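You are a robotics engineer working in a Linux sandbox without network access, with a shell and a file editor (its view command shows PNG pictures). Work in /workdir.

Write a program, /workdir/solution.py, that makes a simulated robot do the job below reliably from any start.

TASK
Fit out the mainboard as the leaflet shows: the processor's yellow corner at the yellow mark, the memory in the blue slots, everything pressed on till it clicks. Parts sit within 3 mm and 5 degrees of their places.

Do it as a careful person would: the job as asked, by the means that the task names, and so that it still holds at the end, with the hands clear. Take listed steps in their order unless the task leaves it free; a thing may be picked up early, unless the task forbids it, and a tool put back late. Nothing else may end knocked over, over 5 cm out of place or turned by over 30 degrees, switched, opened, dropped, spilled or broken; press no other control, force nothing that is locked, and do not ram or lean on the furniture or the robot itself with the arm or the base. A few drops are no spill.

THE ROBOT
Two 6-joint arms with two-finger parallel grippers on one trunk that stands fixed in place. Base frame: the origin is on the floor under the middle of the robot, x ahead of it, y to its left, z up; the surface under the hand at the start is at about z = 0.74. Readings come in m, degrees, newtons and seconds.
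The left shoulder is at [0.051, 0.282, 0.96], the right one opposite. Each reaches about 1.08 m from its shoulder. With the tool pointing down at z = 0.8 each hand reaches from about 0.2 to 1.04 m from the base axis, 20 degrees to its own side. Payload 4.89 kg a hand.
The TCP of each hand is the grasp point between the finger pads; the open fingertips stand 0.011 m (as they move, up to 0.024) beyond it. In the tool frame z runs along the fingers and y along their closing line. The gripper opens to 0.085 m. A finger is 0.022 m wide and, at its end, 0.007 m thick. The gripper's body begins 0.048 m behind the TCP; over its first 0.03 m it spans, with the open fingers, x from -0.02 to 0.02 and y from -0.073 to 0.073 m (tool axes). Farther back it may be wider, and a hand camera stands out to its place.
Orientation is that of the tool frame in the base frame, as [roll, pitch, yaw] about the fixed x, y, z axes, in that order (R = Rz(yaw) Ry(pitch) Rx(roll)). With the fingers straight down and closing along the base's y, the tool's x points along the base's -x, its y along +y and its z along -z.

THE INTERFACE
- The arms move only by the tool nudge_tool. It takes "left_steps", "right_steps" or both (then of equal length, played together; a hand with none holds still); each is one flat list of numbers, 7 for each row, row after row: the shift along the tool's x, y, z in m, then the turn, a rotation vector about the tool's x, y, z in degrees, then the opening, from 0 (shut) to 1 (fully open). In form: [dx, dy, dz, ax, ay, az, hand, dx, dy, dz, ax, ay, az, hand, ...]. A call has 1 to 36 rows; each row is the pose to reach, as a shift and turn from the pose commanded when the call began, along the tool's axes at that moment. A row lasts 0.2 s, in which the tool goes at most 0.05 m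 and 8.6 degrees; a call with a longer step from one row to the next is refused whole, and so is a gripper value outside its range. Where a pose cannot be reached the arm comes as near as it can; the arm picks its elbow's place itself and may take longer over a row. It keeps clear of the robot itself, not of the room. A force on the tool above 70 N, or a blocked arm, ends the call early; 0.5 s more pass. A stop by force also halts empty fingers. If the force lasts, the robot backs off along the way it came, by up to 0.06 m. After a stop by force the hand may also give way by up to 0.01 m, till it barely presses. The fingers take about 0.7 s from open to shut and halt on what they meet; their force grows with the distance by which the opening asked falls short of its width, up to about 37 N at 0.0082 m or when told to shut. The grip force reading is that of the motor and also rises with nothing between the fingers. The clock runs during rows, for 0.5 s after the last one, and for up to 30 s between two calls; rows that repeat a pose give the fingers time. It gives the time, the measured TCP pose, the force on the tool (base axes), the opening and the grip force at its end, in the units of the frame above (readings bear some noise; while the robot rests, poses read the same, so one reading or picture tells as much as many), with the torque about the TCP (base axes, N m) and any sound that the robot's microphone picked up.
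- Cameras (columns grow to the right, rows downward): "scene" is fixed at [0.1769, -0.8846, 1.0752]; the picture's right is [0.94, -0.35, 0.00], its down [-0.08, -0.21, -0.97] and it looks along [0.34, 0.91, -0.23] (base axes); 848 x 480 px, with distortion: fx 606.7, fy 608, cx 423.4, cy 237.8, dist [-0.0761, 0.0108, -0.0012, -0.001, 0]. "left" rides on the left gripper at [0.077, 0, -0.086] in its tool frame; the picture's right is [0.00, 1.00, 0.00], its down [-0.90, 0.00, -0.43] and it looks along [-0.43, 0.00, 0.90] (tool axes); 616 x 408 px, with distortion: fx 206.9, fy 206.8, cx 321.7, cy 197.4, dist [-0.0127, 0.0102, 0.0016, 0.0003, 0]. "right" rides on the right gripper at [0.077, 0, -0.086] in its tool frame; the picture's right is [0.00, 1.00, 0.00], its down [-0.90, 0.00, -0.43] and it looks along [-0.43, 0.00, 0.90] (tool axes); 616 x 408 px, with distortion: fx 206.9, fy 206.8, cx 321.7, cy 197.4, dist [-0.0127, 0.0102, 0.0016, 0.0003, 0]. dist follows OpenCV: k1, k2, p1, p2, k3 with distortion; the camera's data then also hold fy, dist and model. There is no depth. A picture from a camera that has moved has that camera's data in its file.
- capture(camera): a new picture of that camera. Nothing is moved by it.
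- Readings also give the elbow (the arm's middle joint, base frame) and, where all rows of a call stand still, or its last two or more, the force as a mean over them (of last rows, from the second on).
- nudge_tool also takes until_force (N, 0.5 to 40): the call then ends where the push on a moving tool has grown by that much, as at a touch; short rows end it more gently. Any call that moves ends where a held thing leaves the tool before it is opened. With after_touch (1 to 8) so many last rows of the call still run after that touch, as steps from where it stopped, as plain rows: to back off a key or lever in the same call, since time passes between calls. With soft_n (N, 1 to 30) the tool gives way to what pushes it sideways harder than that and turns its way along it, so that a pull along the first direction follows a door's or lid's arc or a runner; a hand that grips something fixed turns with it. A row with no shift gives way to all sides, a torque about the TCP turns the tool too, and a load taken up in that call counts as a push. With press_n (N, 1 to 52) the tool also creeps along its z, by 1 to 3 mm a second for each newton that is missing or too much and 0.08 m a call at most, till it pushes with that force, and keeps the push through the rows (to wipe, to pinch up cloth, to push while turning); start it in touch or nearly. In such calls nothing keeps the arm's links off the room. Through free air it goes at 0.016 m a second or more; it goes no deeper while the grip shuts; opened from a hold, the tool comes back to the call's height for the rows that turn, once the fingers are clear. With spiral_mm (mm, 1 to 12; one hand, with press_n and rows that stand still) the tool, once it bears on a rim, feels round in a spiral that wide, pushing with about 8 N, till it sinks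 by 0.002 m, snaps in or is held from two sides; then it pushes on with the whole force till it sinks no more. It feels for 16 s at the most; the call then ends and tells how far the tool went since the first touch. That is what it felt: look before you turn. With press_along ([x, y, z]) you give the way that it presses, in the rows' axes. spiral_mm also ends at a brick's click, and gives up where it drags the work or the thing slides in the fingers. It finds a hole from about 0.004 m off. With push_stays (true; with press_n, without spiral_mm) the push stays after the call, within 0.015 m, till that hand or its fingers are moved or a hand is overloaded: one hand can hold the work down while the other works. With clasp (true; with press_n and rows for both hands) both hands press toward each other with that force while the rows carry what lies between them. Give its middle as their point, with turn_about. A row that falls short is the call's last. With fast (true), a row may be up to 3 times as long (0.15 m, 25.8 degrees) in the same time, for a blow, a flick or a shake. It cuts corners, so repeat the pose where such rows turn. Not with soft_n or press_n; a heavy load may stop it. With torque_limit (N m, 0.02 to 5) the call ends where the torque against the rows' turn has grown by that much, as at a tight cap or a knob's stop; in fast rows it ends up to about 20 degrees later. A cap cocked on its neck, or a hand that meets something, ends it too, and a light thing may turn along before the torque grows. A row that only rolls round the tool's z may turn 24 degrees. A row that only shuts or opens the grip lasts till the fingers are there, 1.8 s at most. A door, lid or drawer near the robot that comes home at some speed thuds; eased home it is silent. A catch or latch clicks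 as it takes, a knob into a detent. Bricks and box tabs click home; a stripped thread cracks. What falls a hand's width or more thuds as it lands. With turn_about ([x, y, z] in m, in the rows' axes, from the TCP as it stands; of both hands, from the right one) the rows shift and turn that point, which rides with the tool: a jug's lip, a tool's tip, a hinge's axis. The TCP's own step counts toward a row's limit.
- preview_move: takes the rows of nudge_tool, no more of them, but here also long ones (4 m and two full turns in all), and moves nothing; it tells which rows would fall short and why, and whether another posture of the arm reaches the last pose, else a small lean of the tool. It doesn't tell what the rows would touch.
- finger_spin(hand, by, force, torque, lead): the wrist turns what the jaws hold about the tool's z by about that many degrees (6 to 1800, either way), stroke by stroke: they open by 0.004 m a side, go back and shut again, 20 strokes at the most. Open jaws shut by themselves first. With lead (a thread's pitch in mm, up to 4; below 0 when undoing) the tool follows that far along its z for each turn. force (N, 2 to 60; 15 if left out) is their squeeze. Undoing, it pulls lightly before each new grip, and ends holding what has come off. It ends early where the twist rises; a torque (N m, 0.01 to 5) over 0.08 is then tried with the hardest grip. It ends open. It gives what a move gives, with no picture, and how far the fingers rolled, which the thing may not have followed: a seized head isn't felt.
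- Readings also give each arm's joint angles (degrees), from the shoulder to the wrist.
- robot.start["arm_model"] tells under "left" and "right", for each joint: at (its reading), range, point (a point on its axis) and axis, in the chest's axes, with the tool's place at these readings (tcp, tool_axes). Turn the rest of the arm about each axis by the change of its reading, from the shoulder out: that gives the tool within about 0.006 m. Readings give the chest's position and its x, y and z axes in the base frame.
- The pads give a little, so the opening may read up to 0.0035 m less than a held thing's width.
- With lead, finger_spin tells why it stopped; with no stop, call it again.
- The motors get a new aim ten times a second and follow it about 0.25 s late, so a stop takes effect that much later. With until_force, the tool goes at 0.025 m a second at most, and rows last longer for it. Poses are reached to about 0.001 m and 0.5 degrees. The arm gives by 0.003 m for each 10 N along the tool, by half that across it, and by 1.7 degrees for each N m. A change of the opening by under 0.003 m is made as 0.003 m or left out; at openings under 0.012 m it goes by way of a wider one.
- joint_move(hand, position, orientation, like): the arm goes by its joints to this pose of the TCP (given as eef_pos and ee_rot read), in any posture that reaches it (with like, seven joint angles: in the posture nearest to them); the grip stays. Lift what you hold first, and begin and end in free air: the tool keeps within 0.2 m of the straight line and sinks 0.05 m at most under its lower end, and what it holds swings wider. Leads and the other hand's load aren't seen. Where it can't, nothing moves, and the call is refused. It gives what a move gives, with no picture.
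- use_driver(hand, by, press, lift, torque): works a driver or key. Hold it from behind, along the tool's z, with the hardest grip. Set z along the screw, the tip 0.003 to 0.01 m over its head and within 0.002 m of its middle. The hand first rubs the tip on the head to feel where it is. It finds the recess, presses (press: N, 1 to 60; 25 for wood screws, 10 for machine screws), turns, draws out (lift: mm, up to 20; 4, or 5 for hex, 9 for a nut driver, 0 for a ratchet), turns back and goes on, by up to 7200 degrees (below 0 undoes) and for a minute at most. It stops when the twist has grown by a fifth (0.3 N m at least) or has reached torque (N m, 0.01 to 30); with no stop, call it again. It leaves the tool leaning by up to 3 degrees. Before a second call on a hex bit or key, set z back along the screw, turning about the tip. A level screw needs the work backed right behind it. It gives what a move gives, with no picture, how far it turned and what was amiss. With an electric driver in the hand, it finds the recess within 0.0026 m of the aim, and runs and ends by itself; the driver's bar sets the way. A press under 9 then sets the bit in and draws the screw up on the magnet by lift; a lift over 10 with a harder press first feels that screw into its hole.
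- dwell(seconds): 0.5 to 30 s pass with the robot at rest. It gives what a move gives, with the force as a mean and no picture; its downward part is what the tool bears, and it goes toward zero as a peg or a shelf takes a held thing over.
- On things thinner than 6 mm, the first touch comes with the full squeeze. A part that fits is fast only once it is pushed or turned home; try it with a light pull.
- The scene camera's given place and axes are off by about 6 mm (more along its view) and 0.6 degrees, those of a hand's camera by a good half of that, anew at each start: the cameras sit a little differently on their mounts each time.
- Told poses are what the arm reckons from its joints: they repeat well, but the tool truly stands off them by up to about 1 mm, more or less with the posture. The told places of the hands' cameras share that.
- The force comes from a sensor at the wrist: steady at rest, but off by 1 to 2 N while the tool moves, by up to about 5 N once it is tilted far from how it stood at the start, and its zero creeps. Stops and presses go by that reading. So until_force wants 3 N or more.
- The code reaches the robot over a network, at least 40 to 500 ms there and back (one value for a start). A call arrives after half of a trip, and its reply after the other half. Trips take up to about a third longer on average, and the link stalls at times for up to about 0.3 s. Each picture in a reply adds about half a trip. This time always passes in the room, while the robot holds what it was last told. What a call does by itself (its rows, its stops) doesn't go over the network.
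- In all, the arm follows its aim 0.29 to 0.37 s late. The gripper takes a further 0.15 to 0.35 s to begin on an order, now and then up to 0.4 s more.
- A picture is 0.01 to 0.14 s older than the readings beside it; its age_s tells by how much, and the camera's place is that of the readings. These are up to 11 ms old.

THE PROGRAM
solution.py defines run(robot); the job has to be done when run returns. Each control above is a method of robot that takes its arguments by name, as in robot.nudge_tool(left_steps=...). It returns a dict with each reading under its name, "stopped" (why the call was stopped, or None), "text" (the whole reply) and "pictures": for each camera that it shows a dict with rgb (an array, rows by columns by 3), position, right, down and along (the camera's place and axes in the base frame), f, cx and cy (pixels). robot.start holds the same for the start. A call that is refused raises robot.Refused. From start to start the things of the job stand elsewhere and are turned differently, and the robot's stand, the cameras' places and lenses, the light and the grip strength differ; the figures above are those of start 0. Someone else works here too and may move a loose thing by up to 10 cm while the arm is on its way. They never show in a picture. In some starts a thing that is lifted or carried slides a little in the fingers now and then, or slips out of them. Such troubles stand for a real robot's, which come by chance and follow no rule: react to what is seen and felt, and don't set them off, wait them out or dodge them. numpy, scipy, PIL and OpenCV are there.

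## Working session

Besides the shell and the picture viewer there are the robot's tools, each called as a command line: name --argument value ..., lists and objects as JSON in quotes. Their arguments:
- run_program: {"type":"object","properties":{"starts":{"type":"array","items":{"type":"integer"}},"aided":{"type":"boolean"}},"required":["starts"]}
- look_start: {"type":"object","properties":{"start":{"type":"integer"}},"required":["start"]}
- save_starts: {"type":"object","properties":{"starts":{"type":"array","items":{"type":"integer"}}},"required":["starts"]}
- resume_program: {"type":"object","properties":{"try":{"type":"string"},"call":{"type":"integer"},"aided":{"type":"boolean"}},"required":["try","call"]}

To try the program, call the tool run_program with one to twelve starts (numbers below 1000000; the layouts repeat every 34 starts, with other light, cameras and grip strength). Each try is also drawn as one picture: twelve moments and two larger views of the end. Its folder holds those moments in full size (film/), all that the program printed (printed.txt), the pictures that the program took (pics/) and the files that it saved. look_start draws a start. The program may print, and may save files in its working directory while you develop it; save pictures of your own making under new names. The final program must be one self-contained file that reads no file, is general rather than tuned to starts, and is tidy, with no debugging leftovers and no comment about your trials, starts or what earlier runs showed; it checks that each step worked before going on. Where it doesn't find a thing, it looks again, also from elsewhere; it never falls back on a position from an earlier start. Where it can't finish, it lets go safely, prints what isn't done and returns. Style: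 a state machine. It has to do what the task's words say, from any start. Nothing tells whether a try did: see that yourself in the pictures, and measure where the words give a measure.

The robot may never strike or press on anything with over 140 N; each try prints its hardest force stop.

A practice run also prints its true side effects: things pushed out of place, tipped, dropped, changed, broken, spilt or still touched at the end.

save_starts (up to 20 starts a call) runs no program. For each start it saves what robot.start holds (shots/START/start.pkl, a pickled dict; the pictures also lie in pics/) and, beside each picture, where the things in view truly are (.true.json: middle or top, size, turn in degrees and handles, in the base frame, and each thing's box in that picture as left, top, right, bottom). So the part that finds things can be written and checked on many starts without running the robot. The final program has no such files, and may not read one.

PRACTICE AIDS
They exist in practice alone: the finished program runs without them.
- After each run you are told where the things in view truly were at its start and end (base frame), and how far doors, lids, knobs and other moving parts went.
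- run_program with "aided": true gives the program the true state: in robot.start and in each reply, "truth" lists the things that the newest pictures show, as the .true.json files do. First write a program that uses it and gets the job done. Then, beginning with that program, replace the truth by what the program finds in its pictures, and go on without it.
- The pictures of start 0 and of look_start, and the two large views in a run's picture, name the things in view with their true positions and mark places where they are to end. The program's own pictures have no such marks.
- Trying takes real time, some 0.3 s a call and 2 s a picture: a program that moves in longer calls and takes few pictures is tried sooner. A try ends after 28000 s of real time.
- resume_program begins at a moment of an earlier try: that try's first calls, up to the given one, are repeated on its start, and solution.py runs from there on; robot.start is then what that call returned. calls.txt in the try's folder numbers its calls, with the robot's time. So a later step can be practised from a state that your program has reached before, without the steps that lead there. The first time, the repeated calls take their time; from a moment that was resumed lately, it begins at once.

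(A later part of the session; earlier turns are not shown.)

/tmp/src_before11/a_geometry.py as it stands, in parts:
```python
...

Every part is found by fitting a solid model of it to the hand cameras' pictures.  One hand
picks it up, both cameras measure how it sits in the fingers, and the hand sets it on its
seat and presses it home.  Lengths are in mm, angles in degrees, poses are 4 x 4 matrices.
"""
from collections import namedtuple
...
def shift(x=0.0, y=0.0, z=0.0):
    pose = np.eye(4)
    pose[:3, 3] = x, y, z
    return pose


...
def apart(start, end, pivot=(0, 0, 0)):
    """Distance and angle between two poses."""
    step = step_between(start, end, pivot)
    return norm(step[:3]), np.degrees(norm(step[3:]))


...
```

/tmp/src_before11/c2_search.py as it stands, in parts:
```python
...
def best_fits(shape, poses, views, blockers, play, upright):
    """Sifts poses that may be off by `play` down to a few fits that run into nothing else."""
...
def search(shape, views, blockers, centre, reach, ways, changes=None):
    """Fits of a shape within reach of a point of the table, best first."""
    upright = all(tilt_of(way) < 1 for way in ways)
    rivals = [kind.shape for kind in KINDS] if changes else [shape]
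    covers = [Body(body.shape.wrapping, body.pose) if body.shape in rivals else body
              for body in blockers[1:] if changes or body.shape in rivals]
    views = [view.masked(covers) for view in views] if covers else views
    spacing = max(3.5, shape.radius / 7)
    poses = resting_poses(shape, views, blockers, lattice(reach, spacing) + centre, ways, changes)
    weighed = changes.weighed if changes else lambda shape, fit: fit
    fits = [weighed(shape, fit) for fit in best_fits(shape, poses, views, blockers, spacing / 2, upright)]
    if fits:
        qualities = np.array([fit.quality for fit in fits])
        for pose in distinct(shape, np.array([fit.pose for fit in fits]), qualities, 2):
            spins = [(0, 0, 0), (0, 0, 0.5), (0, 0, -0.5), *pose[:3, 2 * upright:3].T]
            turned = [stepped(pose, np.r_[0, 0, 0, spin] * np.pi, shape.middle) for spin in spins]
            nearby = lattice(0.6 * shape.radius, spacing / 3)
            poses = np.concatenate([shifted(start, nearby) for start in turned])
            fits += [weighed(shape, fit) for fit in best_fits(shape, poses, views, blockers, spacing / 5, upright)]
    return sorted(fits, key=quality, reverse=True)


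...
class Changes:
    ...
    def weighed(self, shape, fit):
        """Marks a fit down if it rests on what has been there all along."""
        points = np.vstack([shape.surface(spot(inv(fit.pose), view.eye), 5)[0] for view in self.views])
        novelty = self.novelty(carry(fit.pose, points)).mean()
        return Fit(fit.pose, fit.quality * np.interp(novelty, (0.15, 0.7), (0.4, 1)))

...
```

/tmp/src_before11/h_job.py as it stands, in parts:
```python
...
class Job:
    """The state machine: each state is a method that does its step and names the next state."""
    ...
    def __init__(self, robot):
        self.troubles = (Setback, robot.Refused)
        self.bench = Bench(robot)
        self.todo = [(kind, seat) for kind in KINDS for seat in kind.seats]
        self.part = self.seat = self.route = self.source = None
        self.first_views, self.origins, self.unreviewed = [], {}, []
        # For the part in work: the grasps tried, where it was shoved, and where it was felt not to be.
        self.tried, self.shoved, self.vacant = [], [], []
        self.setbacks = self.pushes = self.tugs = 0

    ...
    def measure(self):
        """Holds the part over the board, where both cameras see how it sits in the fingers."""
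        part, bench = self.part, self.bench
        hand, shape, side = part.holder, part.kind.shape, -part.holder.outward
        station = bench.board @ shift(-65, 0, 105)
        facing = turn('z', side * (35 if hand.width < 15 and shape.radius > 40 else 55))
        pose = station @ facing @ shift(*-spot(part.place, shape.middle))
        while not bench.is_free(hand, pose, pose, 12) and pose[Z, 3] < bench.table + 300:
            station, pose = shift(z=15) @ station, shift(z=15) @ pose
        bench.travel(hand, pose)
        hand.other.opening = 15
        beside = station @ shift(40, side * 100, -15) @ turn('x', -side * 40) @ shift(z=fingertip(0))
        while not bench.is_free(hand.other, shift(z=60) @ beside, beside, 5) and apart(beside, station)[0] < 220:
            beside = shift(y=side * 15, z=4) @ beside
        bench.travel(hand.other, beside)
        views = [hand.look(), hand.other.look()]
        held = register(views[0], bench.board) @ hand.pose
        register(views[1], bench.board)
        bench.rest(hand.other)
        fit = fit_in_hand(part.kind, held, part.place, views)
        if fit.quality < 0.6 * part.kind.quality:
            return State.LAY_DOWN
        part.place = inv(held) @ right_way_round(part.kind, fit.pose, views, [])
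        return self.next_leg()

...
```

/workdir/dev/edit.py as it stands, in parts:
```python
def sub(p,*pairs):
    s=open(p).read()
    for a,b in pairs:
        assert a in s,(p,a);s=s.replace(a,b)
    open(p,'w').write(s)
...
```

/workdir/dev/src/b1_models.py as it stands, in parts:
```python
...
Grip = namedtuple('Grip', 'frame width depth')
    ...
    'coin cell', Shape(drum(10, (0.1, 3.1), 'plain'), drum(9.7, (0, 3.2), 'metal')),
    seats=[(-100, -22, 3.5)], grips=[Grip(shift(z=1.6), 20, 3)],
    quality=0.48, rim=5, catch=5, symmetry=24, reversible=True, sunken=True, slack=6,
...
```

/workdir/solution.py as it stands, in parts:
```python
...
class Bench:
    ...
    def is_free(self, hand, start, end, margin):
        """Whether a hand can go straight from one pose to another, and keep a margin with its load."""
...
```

```bash
cd /workdir/dev; cat src/c1_vision.py
```

```text
# ----------------------------------------------------------------------------------- vision

Fit = namedtuple('Fit', 'pose quality')
quality = attrgetter('quality')


def camera_pose(picture):
    pose = shift(*np.multiply(picture['position'], 1000))
    axes = np.column_stack([picture[name] for name in ('right', 'down', 'along')])
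    pose[:3, :3] = Rotation.from_matrix(axes).as_matrix()
    return pose


def evenly_sharp(rgb):
    """Smooths a picture's grain, and sharpens it by as much as its edges are soft."""
    grey = rgb.mean(2)
    edges = cv2.Canny(grey.astype(np.uint8), 60, 120) > 0
    crisp, soft = (np.hypot(cv2.Sobel(image, -1, 1, 0), cv2.Sobel(image, -1, 0, 1))[edges] + 1
                   for image in (grey, cv2.GaussianBlur(grey, (0, 0), 1.2)))
    amount = np.interp(np.median([*crisp / soft, 2]), (1.45, 1.7, 2.05), (1.6, 0.7, 0.1))
    rgb = cv2.GaussianBlur(rgb, (0, 0), 0.6)
    return rgb + np.float32(amount) * (rgb - cv2.GaussianBlur(rgb, (0, 0), 1.2))


class View:
    """An undistorted, white-balanced picture, where it was taken from, and the hands in it."""

    def __init__(self, picture, pose, gains, hands):
        self.focal = float(picture['f'])
        self.centre = np.array([picture['cx'], picture['cy']], float)
        ideal = np.array([[self.focal, 0, picture['cx']], [0, self.focal, picture['cy']], [0, 0, 1]])
        lens = ideal.copy()
        lens[1, 1] = picture.get('fy', self.focal)
        rgb = np.asarray(picture['rgb'], np.float32)
        self.size = np.array(rgb.shape[1::-1])
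        maps = cv2.initUndistortRectifyMap(lens, np.array(picture.get('dist', [0] * 5), float),
                                           None, ideal, rgb.shape[1::-1], cv2.CV_32FC1)
        self.rgb = cv2.remap(evenly_sharp(rgb) * np.float32(gains), *maps, cv2.INTER_CUBIC,
                             borderMode=cv2.BORDER_REPLICATE)
        self.pose, self.hands = pose, hands

    def masked(self, bodies):
        """A copy in which some more bodies than the hands are known to cover things."""
        view = copy(self)
        view.hands = [*self.hands, *bodies]
        vars(view).pop('open_depths', None)
        return view

    @property
    def eye(self):
        return spot(self.pose)

    def pixels(self, local):
        """Pixel positions of points given in the camera's frame."""
        return self.centre + self.focal * local[..., :2] / np.maximum(local[..., 2:], 1.0)

    def project(self, points):
        return self.pixels(carry(inv(self.pose), points))

    def rays(self, pixels):
        return np.c_[(pixels - self.centre) / self.focal, np.ones(len(pixels))] @ self.pose[:3, :3].T

    def on_level(self, pixels, z):
        rays = self.rays(pixels)
        return self.eye + rays * (z - self.eye[Z]) / np.minimum(rays[:, 2:], -0.01)

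    def grain(self, points):
        """The size of a pixel at some points."""
        return np.maximum((points - self.eye) @ self.pose[:3, Z], 20.0) / self.focal

    @cached_property
    def edge_distance(self):
        edges = cv2.Canny(np.clip(self.rgb, 0, 255).astype(np.uint8), 30, 60)
        return cv2.distanceTransform(255 - edges, cv2.DIST_L2, 3)

    @cached_property
    def open_depths(self):
        """A coarse map of how deep the view reaches before something covers it."""
        columns, rows = np.meshgrid(*(np.arange(2, n + 2, 4) for n in self.size))
        rays = self.rays(np.c_[columns.ravel(), rows.ravel()])
        reach = sight(self.eye, self.eye + 600 * rays, self.hands)
        return (reach / norm(rays, axis=1)).reshape(rows.shape)

    def framed(self, pixels):
        return np.all((pixels > 3) & (pixels < self.size - 4), -1)

    def shows(self, pixels, depths=600):
        cell = np.clip(pixels, 0, self.size - 1).astype(int) >> 2
        return self.framed(pixels) & (depths < self.open_depths[cell[..., 1], cell[..., 0]] + 3)

    def colours(self, pixels):
        flat = np.clip(pixels, -9, 9999).astype(np.float32).reshape(len(pixels), -1, 2)
        found = cv2.remap(self.rgb, flat, None, cv2.INTER_LINEAR, borderMode=cv2.BORDER_REPLICATE)
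        return found.reshape(pixels.shape[:-1] + (3,))

    @cached_property
    def specks(self):
        """Pixel positions of the small bright components on green circuit board."""
        red = self.rgb[..., 0]
        blob = cv2.GaussianBlur(red, (0, 0), 0.8) - cv2.GaussianBlur(red, (0, 0), 2.4)
        ground = cv2.medianBlur(np.clip(self.rgb, 0, 255).astype(np.uint8), 9).astype(int)
        green = ground[..., 1] > np.maximum(ground[..., 0] + 12, ground[..., 2] + 8)
        green = cv2.erode(green.astype(np.uint8), np.ones((5, 5)), borderValue=0)
        v, u = np.nonzero((blob == cv2.dilate(blob, np.ones((5, 5)))) & (blob > 9) & (green > 0))
        return np.c_[u + summit(blob[v, u - 1], blob[v, u], blob[v, u + 1]),
                     v + summit(blob[v - 1, u], blob[v, u], blob[v + 1, u])]


def summit(before, peak, after):
    """Where the parabola through three neighbouring samples has its top."""
    return np.clip((after - before) / np.maximum(2 * (2 * peak - before - after), 1e-6), -0.5, 0.5)


def contrast(first, second):
    return norm(first - second, axis=-1) / (norm(first + second, axis=-1) / 2 + 40)


def edge_likeness(inside, outside, inner, outer):
    """How well the colours on the two sides of edges fit the tones expected there."""
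    same = likeness(outside, inner) * (inner < TONE['grey'])
    beyond = np.where(outer == TONE['other'], 1 - 0.6 * same, likeness(outside, outer))
    return likeness(inside, inner) * (0.3 + 0.7 * beyond)


def all_round(weights, normals):
    """Weights of outline points, summed up and marked down if they lie to one side only."""
    total = weights.sum(-1)
    lean = np.einsum('...i,...ij->...j', weights, normals) / (total[..., None] + 1e-6) - normals.mean(-2)
    return total * (1 - 0.7 * np.minimum(np.sum(lean ** 2, -1), 1))


def rough_scores(shape, poses, views, play, stride=1):
    """A quick measure, from 0 to 1, of how well each of many poses explains the views."""
    if len(poses) > 1000 * stride:
        return np.concatenate([rough_scores(shape, half, views, play, stride)
                               for half in np.array_split(poses, 2)])
    directions, columns = shape.aspects
    columns = [column[:, ::stride] for column in columns]
    faces, edges, weight = np.zeros((3, len(poses)))
    for view in views:
        local = inv(view.pose) @ poses
        middle = spot(local, shape.middle)
        seen = np.flatnonzero(view.shows(view.pixels(middle), middle[:, Z] - shape.radius))
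        if not len(seen):
            continue
        local, middle = local[seen], middle[seen]
        aspect = np.argmin(np.einsum('ni,nij->nj', middle, local[:, :3, :3]) @ directions.T, 1)
        points, across, inner, outer, surface, tones = (column[aspect] for column in columns)
        gap = across * np.maximum(1.3 * middle[:, Z] / view.focal, play)[:, None, None]
        probes = carry(local, np.hstack([points + gap, points - gap, surface]))
        pixels, own = view.pixels(probes), slice(inner.shape[1], None)
        outside, inside, face = np.split(view.colours(pixels), 3, 1)
        outlined, shown = np.split(view.shows(pixels[:, own], probes[:, own, Z]), 2, 1)
        sharp = np.minimum(contrast(inside, outside) / 0.35, 1) * outlined
        faces[seen] += np.mean(likeness(face, tones) * shown, 1)
        edges[seen] += all_round(sharp * edge_likeness(inside, outside, inner, outer),
                                 across @ local[:, :2, :3].transpose(0, 2, 1)) / inner.shape[1]
        weight[seen] += shown.mean(1)
    weight = np.maximum(weight, min(len(views), 2) * 0.9)
    return faces / weight * (0.2 + 0.8 * edges / weight)


def climb(shape, poses, views, spread, rounds=14, brood=24):
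    """Improves each pose by random shifts, and turns about its own axes, that shrink round by round."""
    random = np.random.default_rng(0)
    rows = np.arange(len(poses))
    for scale in np.geomspace(1, 0.15, rounds):
        steps = random.normal(size=(len(poses), brood, 6)) * spread * scale
        steps *= random.random(steps.shape) < 0.6
        steps[:, 0], steps[:, 1:, 3:] = 0, steps[:, 1:, 3:] @ poses[:, :3, :3].transpose(0, 2, 1)
        trials = stepped(poses[:, None], steps, shape.middle)
        scores = rough_scores(shape, trials.reshape(-1, 4, 4), views, spread[X] * scale)
        scores = scores.reshape(len(poses), brood)
        poses = trials[rows, scores.argmax(1)]
    return poses, scores.max(1)


class EdgeSearch:
    """A shape's outline in one view, with the picture's edges that lie across each point."""

    OFFSETS = np.arange(-18, 19) * 0.5

    def __init__(self, view, shape, pose, blockers):
        self.view = view
        grain = view.grain(spot(pose, shape.middle))
        line = shape.outline(spot(inv(pose), view.eye), 0.9 * grain)
        sides = [carry(pose, line.points + way * grain * line.across) for way in (-2.5, 2.5)]
        pixels = view.project(carry(pose, line.points))
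        covered = hidden(view.eye, np.vstack(sides), [*blockers, *view.hands]).reshape(2, -1)
        keep = view.framed(pixels) & ~covered.any(0)
        self.points, self.pixels = line.points[keep], pixels[keep]
        self.share = keep.sum() / max(len(keep), 1)
        if not keep.any():
            return
        along = unit(np.cross(carry(pose, self.points) - view.eye, (sides[1] - sides[0])[keep]))
        tangent = unit(view.project(carry(pose, self.points) + along) - self.pixels)
        self.normals = np.c_[tangent[:, 1], -tangent[:, 0]]
        track = self.pixels[:, None] + self.normals[:, None] * self.OFFSETS[:, None]
        left, right = (view.colours(track + way * tangent[:, None]) for way in (-0.7, 0.7))
        colour = (left + right) / 2
        slope = norm(colour[:, 3:-1] - colour[:, 1:-3], axis=-1)
        before, slope, after = slope[:, :-2], slope[:, 1:-1], slope[:, 2:]
        self.places = self.OFFSETS[3:-3] + 0.5 * summit(before, slope, after)
        step = contrast(colour[:, 4:-2], colour[:, 2:-4]) - 0.7 * contrast(left, right)[:, 3:-3]
        fitting = edge_likeness(colour[:, :-6], colour[:, 6:],
                                line.inner[keep, None], line.outer[keep, None])
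        self.merits = ((slope >= before) & (slope > after)) * np.clip(step / 0.12 - 0.12, 0, 1)
        self.merits = self.merits * (0.1 + 0.9 * fitting)

    def pull(self, pose, pivot, blur):
        """Jacobian, pixel misses and weights of the outline points under a pose."""
        world = carry(pose, self.points)
        local = carry(inv(self.view.pose), world)
        now = np.sum((self.view.pixels(local) - self.pixels) * self.normals, 1)
        misses = self.places - now[:, None]
        weights = self.merits * np.exp(-0.5 * (misses / blur) ** 2)
        miss = np.sum(weights ** 2 * misses, 1) / (np.sum(weights ** 2, 1) + 1e-9)
        depth = local[:, 2:]
        slope = np.c_[self.normals, -np.sum(self.normals * local[:, :2] / depth, 1)]
        slope = slope * self.view.focal / depth @ self.view.pose[:3, :3].T
        return np.c_[slope, np.cross(world - spot(pose, pivot), slope)], miss, weights.max(1)


def doubt(shifts, turns, frame=np.eye(4)):
    """The information matrix of a pose known to so many mm and degrees along a frame's axes."""
    axes = np.kron(np.eye(2), frame[:3, :3])
    sigma = np.r_[np.broadcast_to(shifts, 3), np.radians(np.broadcast_to(turns, 3))]
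    return axes @ np.diag(sigma ** -2.0) @ axes.T


UNSURE = doubt(8, 15)


def refine(shape, pose, views, blockers, information=UNSURE, blurs=(4.0, 2.0, 1.0)):
    """Draws a shape's outline onto the pictures' edges, from a pose that is known so well."""
    expected = pose
    for blur in blurs:
        searches = [EdgeSearch(view, shape, pose, blockers) for view in views]
        searches = [search for search in searches if len(search.points)]
        if not searches:
            return Fit(pose, 0.0)
        for width in blur * np.array([1, 1, 0.85, 0.7, 0.7]):
            pulls = [search.pull(pose, shape.middle, width) for search in searches]
            slopes, misses, weights = (np.concatenate(column) for column in zip(*pulls))
            weighted = slopes.T * weights / max(width, 1.0) ** 2
            total = weighted @ slopes + information
            drift = step_between(pose, expected, shape.middle)
            pose = stepped(pose, np.linalg.solve(total, weighted @ misses + information @ drift),
                           shape.middle)
    agreement = [colour_agreement(shape, pose, search.view, blockers) for search in searches]
    shown = min(sum(search.share for search in searches) / min(len(views), 2), 1)
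    support = sum(all_round(pull[2], search.normals) for pull, search in zip(pulls, searches))
    return Fit(pose, support / (len(weights) + 8) * np.sqrt(shown)
               * np.mean(np.concatenate(agreement + [[0.5]])))


def colour_agreement(shape, pose, view, blockers):
    """How well the picture's colours fit at those surface points that the view shows."""
    points, tones = shape.surface(spot(inv(pose), view.eye), 16)
    points = carry(pose, points)
    pixels = view.project(points)
    keep = view.framed(pixels) & ~hidden(view.eye, points, [*blockers, *view.hands])
    return likeness(view.colours(pixels[keep]), tones[keep]) if keep.any() else np.zeros(0)
```

```bash
cd /workdir/dev; python3 - <<'EOF'
from edit import *
sub('src/b1_models.py',("grips=[Grip(shift(z=1.6), 20, 3)],","grips=[Grip(shift(z=1.6), 20, 3.3)],"))
sub('src/a_geometry.py',('''Every part is found by fitting a solid model of it to the hand cameras' pictures.  One hand
picks it up, both cameras measure how it sits in the fingers, and the hand sets it on its
seat and presses it home.  Lengths are in mm, angles in degrees, poses are 4 x 4 matrices.
''','''The board and every part are found by fitting solid models to the hand cameras' pictures.
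One hand picks a part up, sets it on its seat and presses it home; a click, or else touch and
sight, tell that it is seated.  A part that has shifted in the fingers is measured anew, one
that was moved or has fallen is searched for, and one that leans at the end is straightened.
The state machine is the class Job.  Lengths are in mm, angles in degrees, and poses are
4 x 4 matrices.
'''))
sub('src/c2_search.py',('''            fits += [weighed(shape, fit) for fit in best_fits(shape, poses, views, blockers, spacing / 5, upright)]
''','''            fits += [weighed(shape, fit)
                     for fit in best_fits(shape, poses, views, blockers, spacing / 5, upright)]
'''))
sub('src/h_job.py',('''        while not bench.is_free(hand.other, shift(z=60) @ beside, beside, 5) and apart(beside, station)[0] < 220:
''','''        while (not bench.is_free(hand.other, shift(z=60) @ beside, beside, 5)
               and apart(beside, station)[0] < 220):
'''),('''        self.troubles = (Setback, robot.Refused)
''','''        # A fit that breaks down on a poor picture is a setback like any other.
        self.troubles = (Setback, robot.Refused, ValueError, cv2.error)
'''))
EOF
./mk plain 0 8; cd /workdir; python3 dev/build.py final; cp solution.py /tmp/final_v1.py; tail -5 solution.py; grep -c "" solution.py; grep -n -E "open\(|pickle|truth" solution.py
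```

```text
        return State.DONE


def run(robot):
    Job(robot).run()
2372
```

run_program --starts '[310,313,315,318,321,324,327,330,333,337]'

```text
start 310: the program ran to its end; ended at 1106 s after 591 calls; force stops 0; side effects: none; picture: runs/038_start310/film.png
truly, at the start (base frame, m): processor middle [0.412, -0.149, 0.756], turned -84.0 degrees; processor heat sink middle [0.572, -0.141, 0.758], turned 101.0 degrees; coin cell middle [0.413, -0.209, 0.756], turned -90.0 degrees; push pin middle [0.523, -0.275, 0.762], turned -90.0 degrees; push pin middle [0.563, -0.275, 0.762], turned -90.0 degrees; push pin middle [0.603, -0.275, 0.762], turned -90.0 degrees; push pin middle [0.643, -0.275, 0.762], turned -90.0 degrees; cooler fan middle [0.735, -0.249, 0.747], turned 143.0 degrees; memory stick middle [0.623, 0.369, 0.76], turned -90.0 degrees; memory stick middle [0.623, 0.333, 0.76], turned -90.0 degrees; memory stick middle [0.623, 0.297, 0.76], turned -90.0 degrees; memory stick middle [0.623, 0.261, 0.76], turned -90.0 degrees; red video card middle [0.474, 0.323, 0.784], turned -90.0 degrees; blue network card middle [0.416, 0.335, 0.784], turned -90.0 degrees; security module middle [0.418, 0.247, 0.757], turned -90.0 degrees; narrow heat sink middle [0.364, 0.217, 0.752], turned 117.0 degrees
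truly, at the end (base frame, m): processor heat sink middle [0.598, 0.06, 0.786], turned 90.0 degrees; coin cell middle [0.463, 0.038, 0.765], turned -127.0 degrees; push pin middle [0.561, 0.023, 0.778], turned -62.0 degrees; push pin middle [0.561, 0.098, 0.778], turned -116.0 degrees; push pin middle [0.636, 0.023, 0.778], turned -121.0 degrees; push pin middle [0.636, 0.098, 0.778], turned -66.0 degrees; cooler fan middle [0.598, 0.06, 0.806], turned -90.0 degrees; memory stick middle [0.605, 0.151, 0.778], turned -90.0 degrees; memory stick middle [0.605, 0.132, 0.778], turned -90.0 degrees; memory stick middle [0.605, -0.031, 0.778], turned -90.0 degrees; memory stick middle [0.605, -0.012, 0.778], turned -90.0 degrees; red video card middle [0.507, 0.108, 0.803], turned -90.0 degrees; blue network card middle [0.465, 0.142, 0.803], turned -90.0 degrees; security module middle [0.459, 0.078, 0.776], turned -91.0 degrees; narrow heat sink middle [0.667, 0.087, 0.774], turned -90.0 degrees; narrow heat sink middle [0.667, 0.033, 0.774], turned 90.0 degrees
memory stick, PICK: it slipped out of the fingers
the mainboard is fitted out

start 313: the program ran to its end; ended at 1383 s after 585 calls; force stops 0; side effects: none; picture: runs/038_start313/film.png
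truly, at the start (base frame, m): processor middle [0.412, -0.149, 0.756], turned -88.0 degrees; processor heat sink middle [0.564, -0.155, 0.758], turned 4.0 degrees; coin cell middle [0.413, -0.209, 0.756], turned -90.0 degrees; push pin middle [0.523, -0.275, 0.762], turned -90.0 degrees; push pin middle [0.563, -0.275, 0.762], turned -90.0 degrees; push pin middle [0.603, -0.275, 0.762], turned -90.0 degrees; push pin middle [0.643, -0.275, 0.762], turned -90.0 degrees; cooler fan middle [0.418, -0.303, 0.747], turned 133.0 degrees; memory stick middle [0.623, 0.369, 0.76], turned -90.0 degrees; memory stick middle [0.623, 0.333, 0.76], turned -90.0 degrees; memory stick middle [0.623, 0.297, 0.76], turned -90.0 degrees; memory stick middle [0.623, 0.261, 0.76], turned -90.0 degrees; red video card middle [0.474, 0.323, 0.784], turned -90.0 degrees; blue network card middle [0.416, 0.335, 0.784], turned -90.0 degrees; security module middle [0.418, 0.247, 0.757], turned -90.0 degrees; narrow heat sink middle [0.363, 0.255, 0.752], turned 62.0 degrees
truly, at the end (base frame, m): processor heat sink middle [0.598, 0.06, 0.786], turned 90.0 degrees; coin cell middle [0.463, 0.038, 0.765], turned -85.0 degrees; push pin middle [0.561, 0.023, 0.779], turned -61.0 degrees; push pin middle [0.561, 0.098, 0.778], turned -137.0 degrees; push pin middle [0.636, 0.023, 0.778], turned -114.0 degrees; push pin middle [0.636, 0.098, 0.779], turned -62.0 degrees; cooler fan middle [0.598, 0.06, 0.806], turned -90.0 degrees; memory stick middle [0.605, 0.151, 0.778], turned -90.0 degrees; memory stick middle [0.605, 0.132, 0.778], turned -90.0 degrees; memory stick middle [0.605, -0.031, 0.778], turned -90.0 degrees; memory stick middle [0.605, -0.012, 0.778], turned -90.0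 degrees; red video card middle [0.507, 0.108, 0.803], turned -90.0 degrees; blue network card middle [0.465, 0.142, 0.803], turned -90.0 degrees; security module middle [0.459, 0.078, 0.776], turned -90.0 degrees; narrow heat sink middle [0.667, 0.087, 0.774], turned 90.0 degrees; narrow heat sink middle [0.667, 0.033, 0.774], turned -90.0 degrees
the mainboard is fitted out

start 315: the program ran to its end; ended at 1156 s after 618 calls; force stops 0; side effects: none; picture: runs/038_start315/film.png
truly, at the start (base frame, m): processor middle [0.508, -0.153, 0.756], turned -86.0 degrees; processor heat sink middle [0.683, -0.182, 0.758], turned -101.0 degrees; coin cell middle [0.513, -0.209, 0.756], turned -90.0 degrees; push pin middle [0.623, -0.275, 0.762], turned -90.0 degrees; push pin middle [0.663, -0.275, 0.762], turned -90.0 degrees; push pin middle [0.703, -0.275, 0.762], turned -90.0 degrees; push pin middle [0.743, -0.275, 0.762], turned -90.0 degrees; cooler fan middle [0.794, -0.154, 0.747], turned 94.0 degrees; memory stick middle [0.723, 0.369, 0.76], turned -90.0 degrees; memory stick middle [0.723, 0.333, 0.76], turned -90.0 degrees; memory stick middle [0.723, 0.297, 0.76], turned -90.0 degrees; memory stick middle [0.723, 0.261, 0.76], turned -90.0 degrees; red video card middle [0.574, 0.323, 0.784], turned -90.0 degrees; blue network card middle [0.516, 0.335, 0.784], turned -90.0 degrees; security module middle [0.518, 0.247, 0.757], turned -90.0 degrees; narrow heat sink middle [0.466, 0.327, 0.752], turned -21.0 degrees
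truly, at the end (base frame, m): processor heat sink middle [0.698, 0.06, 0.786], turned -90.0 degrees; coin cell middle [0.563, 0.038, 0.765], turned -112.0 degrees; push pin middle [0.661, 0.023, 0.778], turned -53.0 degrees; push pin middle [0.66, 0.098, 0.778], turned -114.0 degrees; push pin middle [0.736, 0.023, 0.778], turned -114.0 degrees; push pin middle [0.736, 0.098, 0.778], turned -55.0 degrees; cooler fan middle [0.698, 0.06, 0.806], turned -90.0 degrees; memory stick middle [0.705, 0.151, 0.778], turned -90.0 degrees; memory stick middle [0.705, 0.133, 0.778], turned -90.0 degrees; memory stick middle [0.705, -0.031, 0.778], turned -90.0 degrees; memory stick middle [0.705, -0.012, 0.778], turned -90.0 degrees; red video card middle [0.607, 0.108, 0.803], turned -90.0 degrees; blue network card middle [0.565, 0.142, 0.803], turned -90.0 degrees; security module middle [0.559, 0.078, 0.776], turned -90.0 degrees; narrow heat sink middle [0.767, 0.087, 0.774], turned 90.0 degrees; narrow heat sink middle [0.767, 0.033, 0.774], turned -89.0 degrees
square heat sink, INSERT: it stands 4.5 mm above its seat
the mainboard is fitted out

start 318: the program ran to its end; ended at 1104 s after 580 calls; force stops 0; side effects: none; picture: runs/038_start318/film.png
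truly, at the start (base frame, m): processor middle [0.511, -0.26, 0.756], turned -84.0 degrees; processor heat sink middle [0.687, -0.251, 0.758], turned 53.0 degrees; coin cell middle [0.513, -0.309, 0.756], turned -90.0 degrees; push pin middle [0.623, -0.375, 0.762], turned -90.0 degrees; push pin middle [0.663, -0.375, 0.762], turned -90.0 degrees; push pin middle [0.703, -0.375, 0.762], turned -90.0 degrees; push pin middle [0.743, -0.375, 0.762], turned -90.0 degrees; cooler fan middle [0.812, -0.253, 0.747], turned -136.0 degrees; memory stick middle [0.723, 0.269, 0.76], turned -90.0 degrees; memory stick middle [0.723, 0.233, 0.76], turned -90.0 degrees; memory stick middle [0.723, 0.197, 0.76], turned -90.0 degrees; memory stick middle [0.723, 0.161, 0.76], turned -90.0 degrees; red video card middle [0.574, 0.223, 0.784], turned -90.0 degrees; blue network card middle [0.516, 0.235, 0.784], turned -90.0 degrees; security module middle [0.518, 0.147, 0.757], turned -90.0 degrees; narrow heat sink middle [0.561, -0.264, 0.752], turned -93.0 degrees
truly, at the end (base frame, m): processor heat sink middle [0.698, -0.04, 0.786], turned 90.0 degrees; coin cell middle [0.563, -0.062, 0.765], turned -131.0 degrees; push pin middle [0.661, -0.077, 0.778], turned -61.0 degrees; push pin middle [0.661, -0.002, 0.779], turned -136.0 degrees; push pin middle [0.736, -0.077, 0.778], turned -121.0 degrees; push pin middle [0.736, -0.002, 0.779], turned -57.0 degrees; cooler fan middle [0.698, -0.04, 0.806], turned -90.0 degrees; memory stick middle [0.705, 0.051, 0.778], turned -90.0 degrees; memory stick middle [0.705, 0.032, 0.778], turned -90.0 degrees; memory stick middle [0.705, -0.131, 0.778], turned -90.0 degrees; memory stick middle [0.705, -0.112, 0.778], turned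 -90.0 degrees; red video card middle [0.607, 0.008, 0.803], turned -90.0 degrees; blue network card middle [0.565, 0.042, 0.803], turned -90.0 degrees; security module middle [0.559, -0.022, 0.776], turned -90.0 degrees; narrow heat sink middle [0.767, -0.013, 0.774], turned -90.0 degrees; narrow heat sink middle [0.767, -0.067, 0.774], turned 90.0 degrees
truly, parts that move: small cooler rotor turns from 0 (shut) to 360 (open) degrees: -0 at the start, -4.4 to -0 on the way, -4.4 at the end
the mainboard is fitted out

start 321: the program ran to its end; ended at 1344 s after 644 calls; force stops 0; side effects: none; picture: runs/038_start321/film.png
truly, at the start (base frame, m): processor middle [0.466, -0.15, 0.756], turned -88.0 degrees; processor heat sink middle [0.647, -0.155, 0.758], turned -96.0 degrees; coin cell middle [0.462, -0.197, 0.751], turned -100.0 degrees; push pin middle [0.573, -0.275, 0.762], turned -90.0 degrees; push pin middle [0.613, -0.275, 0.762], turned -90.0 degrees; push pin middle [0.653, -0.275, 0.762], turned -90.0 degrees; push pin middle [0.693, -0.275, 0.762], turned -90.0 degrees; cooler fan middle [0.852, -0.137, 0.747], turned 105.0 degrees; memory stick middle [0.673, 0.369, 0.76], turned -90.0 degrees; memory stick middle [0.673, 0.333, 0.76], turned -90.0 degrees; memory stick middle [0.673, 0.297, 0.76], turned -90.0 degrees; memory stick middle [0.673, 0.261, 0.76], turned -90.0 degrees; red video card middle [0.524, 0.323, 0.784], turned -90.0 degrees; blue network card middle [0.466, 0.335, 0.784], turned -90.0 degrees; security module middle [0.468, 0.247, 0.757], turned -90.0 degrees; narrow heat sink middle [0.462, 0.173, 0.752], turned -70.0 degrees
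truly, at the end (base frame, m): processor heat sink middle [0.648, 0.06, 0.786], turned -90.0 degrees; coin cell middle [0.513, 0.038, 0.765], turned -76.0 degrees; push pin middle [0.611, 0.023, 0.779], turned -45.0 degrees; push pin middle [0.611, 0.098, 0.778], turned -119.0 degrees; push pin middle [0.686, 0.022, 0.778], turned -130.0 degrees; push pin middle [0.686, 0.098, 0.779], turned -45.0 degrees; cooler fan middle [0.648, 0.06, 0.806], turned -90.0 degrees; memory stick middle [0.655, 0.15, 0.778], turned -90.0 degrees; memory stick middle [0.655, 0.132, 0.778], turned -90.0 degrees; memory stick middle [0.655, -0.031, 0.778], turned -90.0 degrees; memory stick middle [0.655, -0.012, 0.778], turned -90.0 degrees; red video card middle [0.557, 0.108, 0.803], turned -90.0 degrees; blue network card middle [0.515, 0.142, 0.803], turned -90.0 degrees; security module middle [0.509, 0.078, 0.776], turned -90.0 degrees; narrow heat sink middle [0.717, 0.033, 0.774], turned -90.0 degrees; narrow heat sink middle [0.717, 0.087, 0.774], turned 90.0 degrees
the mainboard is fitted out

start 324: the program ran to its end; ended at 7051 s after 2900 calls; force stops 0; side effects: none; picture: runs/038_start324/film.png
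truly, at the start (base frame, m): processor middle [0.566, -0.109, 0.756], turned -91.0 degrees; processor heat sink middle [0.699, -0.137, 0.758], turned 24.0 degrees; coin cell middle [0.553, -0.157, 0.752], turned -100.0 degrees; push pin middle [0.673, -0.225, 0.762], turned -90.0 degrees; push pin middle [0.713, -0.225, 0.762], turned -90.0 degrees; push pin middle [0.753, -0.225, 0.762], turned -90.0 degrees; push pin middle [0.793, -0.225, 0.762], turned -90.0 degrees; cooler fan middle [0.817, -0.107, 0.747], turned -180.0 degrees; memory stick middle [0.773, 0.419, 0.76], turned -90.0 degrees; memory stick middle [0.773, 0.383, 0.76], turned -90.0 degrees; memory stick middle [0.773, 0.347, 0.76], turned -90.0 degrees; memory stick middle [0.773, 0.311, 0.76], turned -90.0 degrees; red video card middle [0.624, 0.373, 0.784], turned -90.0 degrees; blue network card middle [0.566, 0.385, 0.784], turned -90.0 degrees; security module middle [0.568, 0.297, 0.757], turned -90.0 degrees; narrow heat sink middle [0.516, 0.367, 0.752], turned 33.0 degrees
truly, at the end (base frame, m): processor heat sink middle [0.748, 0.11, 0.786], turned 90.0 degrees; coin cell middle [0.71, -0.092, 0.742], turned -83.0 degrees; push pin middle [0.711, 0.073, 0.778], turned -52.0 degrees; push pin middle [0.711, 0.147, 0.778], turned -112.0 degrees; push pin middle [0.786, 0.073, 0.778], turned -113.0 degrees; push pin middle [0.786, 0.148, 0.779], turned -53.0 degrees; cooler fan middle [0.748, 0.11, 0.806], turned -90.0 degrees; memory stick middle [0.755, 0.201, 0.778], turned -90.0 degrees; memory stick middle [0.755, 0.182, 0.778], turned -90.0 degrees; memory stick middle [0.755, 0.019, 0.778], turned -90.0 degrees; memory stick middle [0.755, 0.038, 0.778], turned -90.0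 degrees; red video card middle [0.624, 0.373, 0.784], turned -90.0 degrees; blue network card middle [0.566, 0.385, 0.784], turned -90.0 degrees; security module middle [0.609, 0.128, 0.776], turned -91.0 degrees; narrow heat sink middle [0.817, 0.137, 0.774], turned 90.0 degrees; narrow heat sink middle [0.817, 0.083, 0.774], turned 90.0 degrees
coin cell, SEARCH: it is not in sight
coin cell, SLIDE_OUT: the fingers could not get around it
coin cell, SEARCH: it is not in sight
coin cell, PICK: the fingers closed to 0.0 mm instead of 20.0 mm
coin cell, PICK: the fingers closed to 0.0 mm instead of 20.0 mm
coin cell, SEARCH: it is not in sight
coin cell, PICK: the fingers closed to 0.0 mm instead of 20.0 mm
coin cell, PICK: the fingers closed to 0.0 mm instead of 20.0 mm
coin cell, SLIDE_OUT: the fingers could not get around it
coin cell, PICK: the fingers closed to 0.0 mm instead of 20.0 mm
coin cell, PICK: the fingers closed to 0.0 mm instead of 20.0 mm
coin cell, SLIDE_OUT: the fingers could not get around it
coin cell, PICK: the fingers closed to 0.0 mm instead of 20.0 mm
not fitted: coin cell, network card, video card

start 327: the program ran to its end; ended at 2131 s after 932 calls; force stops 0; side effects: none; picture: runs/038_start327/film.png
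truly, at the start (base frame, m): processor middle [0.41, -0.194, 0.756], turned -71.0 degrees; processor heat sink middle [0.64, -0.207, 0.758], turned -162.0 degrees; coin cell middle [0.402, -0.26, 0.752], turned -93.0 degrees; push pin middle [0.523, -0.325, 0.762], turned -90.0 degrees; push pin middle [0.563, -0.325, 0.762], turned -90.0 degrees; push pin middle [0.603, -0.325, 0.762], turned -90.0 degrees; push pin middle [0.643, -0.325, 0.762], turned -90.0 degrees; cooler fan middle [0.742, -0.326, 0.747], turned 151.0 degrees; memory stick middle [0.623, 0.319, 0.76], turned -90.0 degrees; memory stick middle [0.623, 0.283, 0.76], turned -90.0 degrees; memory stick middle [0.623, 0.247, 0.76], turned -90.0 degrees; memory stick middle [0.623, 0.211, 0.76], turned -90.0 degrees; red video card middle [0.474, 0.273, 0.784], turned -90.0 degrees; blue network card middle [0.416, 0.285, 0.784], turned -90.0 degrees; security module middle [0.418, 0.197, 0.757], turned -90.0 degrees; narrow heat sink middle [0.368, -0.03, 0.752], turned 104.0 degrees
truly, at the end (base frame, m): processor heat sink middle [0.598, 0.01, 0.786], turned -90.0 degrees; coin cell middle [0.463, -0.012, 0.765], turned -140.0 degrees; push pin middle [0.561, -0.027, 0.778], turned -66.0 degrees; push pin middle [0.561, 0.047, 0.778], turned -137.0 degrees; push pin middle [0.635, -0.027, 0.779], turned 94.0 degrees; push pin middle [0.636, 0.048, 0.778], turned -47.0 degrees; cooler fan middle [0.598, 0.01, 0.806], turned -90.0 degrees; memory stick middle [0.605, 0.101, 0.778], turned -90.0 degrees; memory stick middle [0.605, 0.082, 0.778], turned -90.0 degrees; memory stick middle [0.605, -0.081, 0.778], turned -90.0 degrees; memory stick middle [0.605, -0.062, 0.778], turned -90.0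 degrees; red video card middle [0.474, 0.273, 0.784], turned -90.0 degrees; blue network card middle [0.416, 0.285, 0.784], turned -90.0 degrees; security module middle [0.459, 0.028, 0.776], turned -90.0 degrees; narrow heat sink middle [0.667, -0.017, 0.774], turned -90.0 degrees; narrow heat sink middle [0.667, 0.037, 0.774], turned -90.0 degrees
push pin, INSERT: it slipped out of the fingers
coin cell, MEASURE: it slipped out of the fingers
coin cell, SLIDE_OUT: the fingers could not get around it
coin cell, PUSH_HOME: it does not click
coin cell, PUSH_HOME: it does not click
coin cell, PUSH_HOME: it is -0.8 mm above and 1.3 mm beside its place
coin cell, PICK: the fingers closed to 24.8 mm instead of 20.0 mm
coin cell, PICK: the fingers closed to 24.8 mm instead of 20.0 mm
coin cell, PICK: the fingers closed to 24.8 mm instead of 20.0 mm
coin cell, PICK: the fingers closed to 24.8 mm instead of 20.0 mm
coin cell, PICK: the fingers closed to 24.8 mm instead of 20.0 mm
coin cell, PICK: the fingers closed to 24.8 mm instead of 20.0 mm
coin cell, PICK: the fingers closed to 24.8 mm instead of 20.0 mm
coin cell, PICK: the fingers closed to 24.8 mm instead of 20.0 mm
not fitted: coin cell, network card, video card

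start 330: the program ran to its end; ended at 1172 s after 579 calls; force stops 0; side effects: none; picture: runs/038_start330/film.png
truly, at the start (base frame, m): processor middle [0.463, -0.149, 0.756], turned -90.0 degrees; processor heat sink middle [0.576, -0.187, 0.758], turned 136.0 degrees; coin cell middle [0.463, -0.209, 0.756], turned -90.0 degrees; push pin middle [0.573, -0.275, 0.762], turned -90.0 degrees; push pin middle [0.613, -0.275, 0.762], turned -90.0 degrees; push pin middle [0.653, -0.275, 0.762], turned -90.0 degrees; push pin middle [0.693, -0.275, 0.762], turned -90.0 degrees; cooler fan middle [0.711, -0.148, 0.747], turned -74.0 degrees; memory stick middle [0.673, 0.369, 0.76], turned -90.0 degrees; memory stick middle [0.673, 0.333, 0.76], turned -90.0 degrees; memory stick middle [0.673, 0.297, 0.76], turned -90.0 degrees; memory stick middle [0.673, 0.261, 0.76], turned -90.0 degrees; red video card middle [0.524, 0.323, 0.784], turned -90.0 degrees; blue network card middle [0.466, 0.335, 0.784], turned -90.0 degrees; security module middle [0.468, 0.247, 0.757], turned -90.0 degrees; narrow heat sink middle [0.444, -0.072, 0.752], turned -115.0 degrees
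truly, at the end (base frame, m): processor heat sink middle [0.648, 0.06, 0.786], turned 90.0 degrees; coin cell middle [0.513, 0.038, 0.765], turned -102.0 degrees; push pin middle [0.611, 0.023, 0.778], turned -41.0 degrees; push pin middle [0.611, 0.098, 0.778], turned -143.0 degrees; push pin middle [0.686, 0.023, 0.778], turned -114.0 degrees; push pin middle [0.686, 0.098, 0.779], turned -54.0 degrees; cooler fan middle [0.648, 0.06, 0.806], turned -90.0 degrees; memory stick middle [0.655, 0.151, 0.778], turned -90.0 degrees; memory stick middle [0.655, 0.132, 0.778], turned -90.0 degrees; memory stick middle [0.655, -0.031, 0.778], turned -90.0 degrees; memory stick middle [0.655, -0.012, 0.778], turned -90.0 degrees; red video card middle [0.557, 0.108, 0.803], turned -90.0 degrees; blue network card middle [0.515, 0.142, 0.803], turned -90.0 degrees; security module middle [0.509, 0.078, 0.776], turned -90.0 degrees; narrow heat sink middle [0.717, 0.087, 0.774], turned -90.0 degrees; narrow heat sink middle [0.717, 0.033, 0.774], turned -90.0 degrees
the mainboard is fitted out

start 333: the program ran to its end; ended at 1094 s after 581 calls; force stops 0; side effects: none; picture: runs/038_start333/film.png
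truly, at the start (base frame, m): processor middle [0.563, -0.099, 0.756], turned -90.0 degrees; processor heat sink middle [0.722, -0.105, 0.758], turned -16.0 degrees; coin cell middle [0.563, -0.159, 0.756], turned -90.0 degrees; push pin middle [0.673, -0.225, 0.762], turned -90.0 degrees; push pin middle [0.713, -0.225, 0.762], turned -90.0 degrees; push pin middle [0.753, -0.225, 0.762], turned -90.0 degrees; push pin middle [0.793, -0.225, 0.762], turned -90.0 degrees; cooler fan middle [0.85, -0.149, 0.747], turned -41.0 degrees; memory stick middle [0.773, 0.419, 0.76], turned -90.0 degrees; memory stick middle [0.773, 0.383, 0.76], turned -90.0 degrees; memory stick middle [0.773, 0.347, 0.76], turned -90.0 degrees; memory stick middle [0.773, 0.311, 0.76], turned -90.0 degrees; red video card middle [0.624, 0.373, 0.784], turned -90.0 degrees; blue network card middle [0.566, 0.385, 0.784], turned -90.0 degrees; security module middle [0.568, 0.297, 0.757], turned -90.0 degrees; narrow heat sink middle [0.77, 0.284, 0.752], turned -9.0 degrees
truly, at the end (base frame, m): processor heat sink middle [0.748, 0.11, 0.786], turned -90.0 degrees; coin cell middle [0.613, 0.088, 0.765], turned -112.0 degrees; push pin middle [0.711, 0.073, 0.778], turned -53.0 degrees; push pin middle [0.711, 0.148, 0.778], turned -138.0 degrees; push pin middle [0.786, 0.073, 0.778], turned -121.0 degrees; push pin middle [0.786, 0.148, 0.778], turned -61.0 degrees; cooler fan middle [0.748, 0.11, 0.806], turned -90.0 degrees; memory stick middle [0.755, 0.201, 0.778], turned -90.0 degrees; memory stick middle [0.755, 0.182, 0.778], turned -90.0 degrees; memory stick middle [0.755, 0.019, 0.778], turned -90.0 degrees; memory stick middle [0.755, 0.037, 0.778], turned -90.0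 degrees; red video card middle [0.657, 0.158, 0.803], turned -90.0 degrees; blue network card middle [0.615, 0.192, 0.803], turned -90.0 degrees; security module middle [0.609, 0.128, 0.776], turned -91.0 degrees; narrow heat sink middle [0.817, 0.083, 0.774], turned 90.0 degrees; narrow heat sink middle [0.817, 0.137, 0.774], turned -91.0 degrees
memory stick, INSERT: it stands 9.3 mm above its seat
the mainboard is fitted out

start 337: the program ran to its end; ended at 1123 s after 584 calls; force stops 0; side effects: none; picture: runs/038_start337/film.png
truly, at the start (base frame, m): processor middle [0.513, -0.249, 0.756], turned -90.0 degrees; processor heat sink middle [0.864, -0.308, 0.758], turned -161.0 degrees; coin cell middle [0.513, -0.309, 0.756], turned -90.0 degrees; push pin middle [0.623, -0.375, 0.762], turned -90.0 degrees; push pin middle [0.663, -0.375, 0.762], turned -90.0 degrees; push pin middle [0.703, -0.375, 0.762], turned -90.0 degrees; push pin middle [0.743, -0.375, 0.762], turned -90.0 degrees; cooler fan middle [0.52, -0.399, 0.747], turned -105.0 degrees; memory stick middle [0.723, 0.269, 0.76], turned -90.0 degrees; memory stick middle [0.723, 0.233, 0.76], turned -90.0 degrees; memory stick middle [0.723, 0.197, 0.76], turned -90.0 degrees; memory stick middle [0.723, 0.161, 0.76], turned -90.0 degrees; red video card middle [0.574, 0.223, 0.784], turned -90.0 degrees; blue network card middle [0.516, 0.235, 0.784], turned -90.0 degrees; security module middle [0.518, 0.147, 0.757], turned -90.0 degrees; narrow heat sink middle [0.507, 0.075, 0.752], turned 60.0 degrees
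truly, at the end (base frame, m): processor heat sink middle [0.698, -0.039, 0.786], turned -90.0 degrees; coin cell middle [0.563, -0.062, 0.765], turned -113.0 degrees; push pin middle [0.661, -0.077, 0.778], turned -59.0 degrees; push pin middle [0.661, -0.002, 0.779], turned -133.0 degrees; push pin middle [0.736, -0.077, 0.778], turned -120.0 degrees; push pin middle [0.736, -0.002, 0.778], turned -59.0 degrees; cooler fan middle [0.698, -0.039, 0.806], turned -90.0 degrees; memory stick middle [0.705, 0.051, 0.778], turned -90.0 degrees; memory stick middle [0.705, 0.033, 0.778], turned -90.0 degrees; memory stick middle [0.705, -0.131, 0.778], turned -90.0 degrees; memory stick middle [0.705, -0.111, 0.778], turned -90.0 degrees; red video card middle [0.607, 0.008, 0.803], turned -90.0 degrees; blue network card middle [0.565, 0.042, 0.803], turned -90.0 degrees; security module middle [0.559, -0.022, 0.776], turned -90.0 degrees; narrow heat sink middle [0.767, -0.013, 0.774], turned 90.0 degrees; narrow heat sink middle [0.767, -0.067, 0.774], turned -90.0 degrees
the mainboard is fitted out
```

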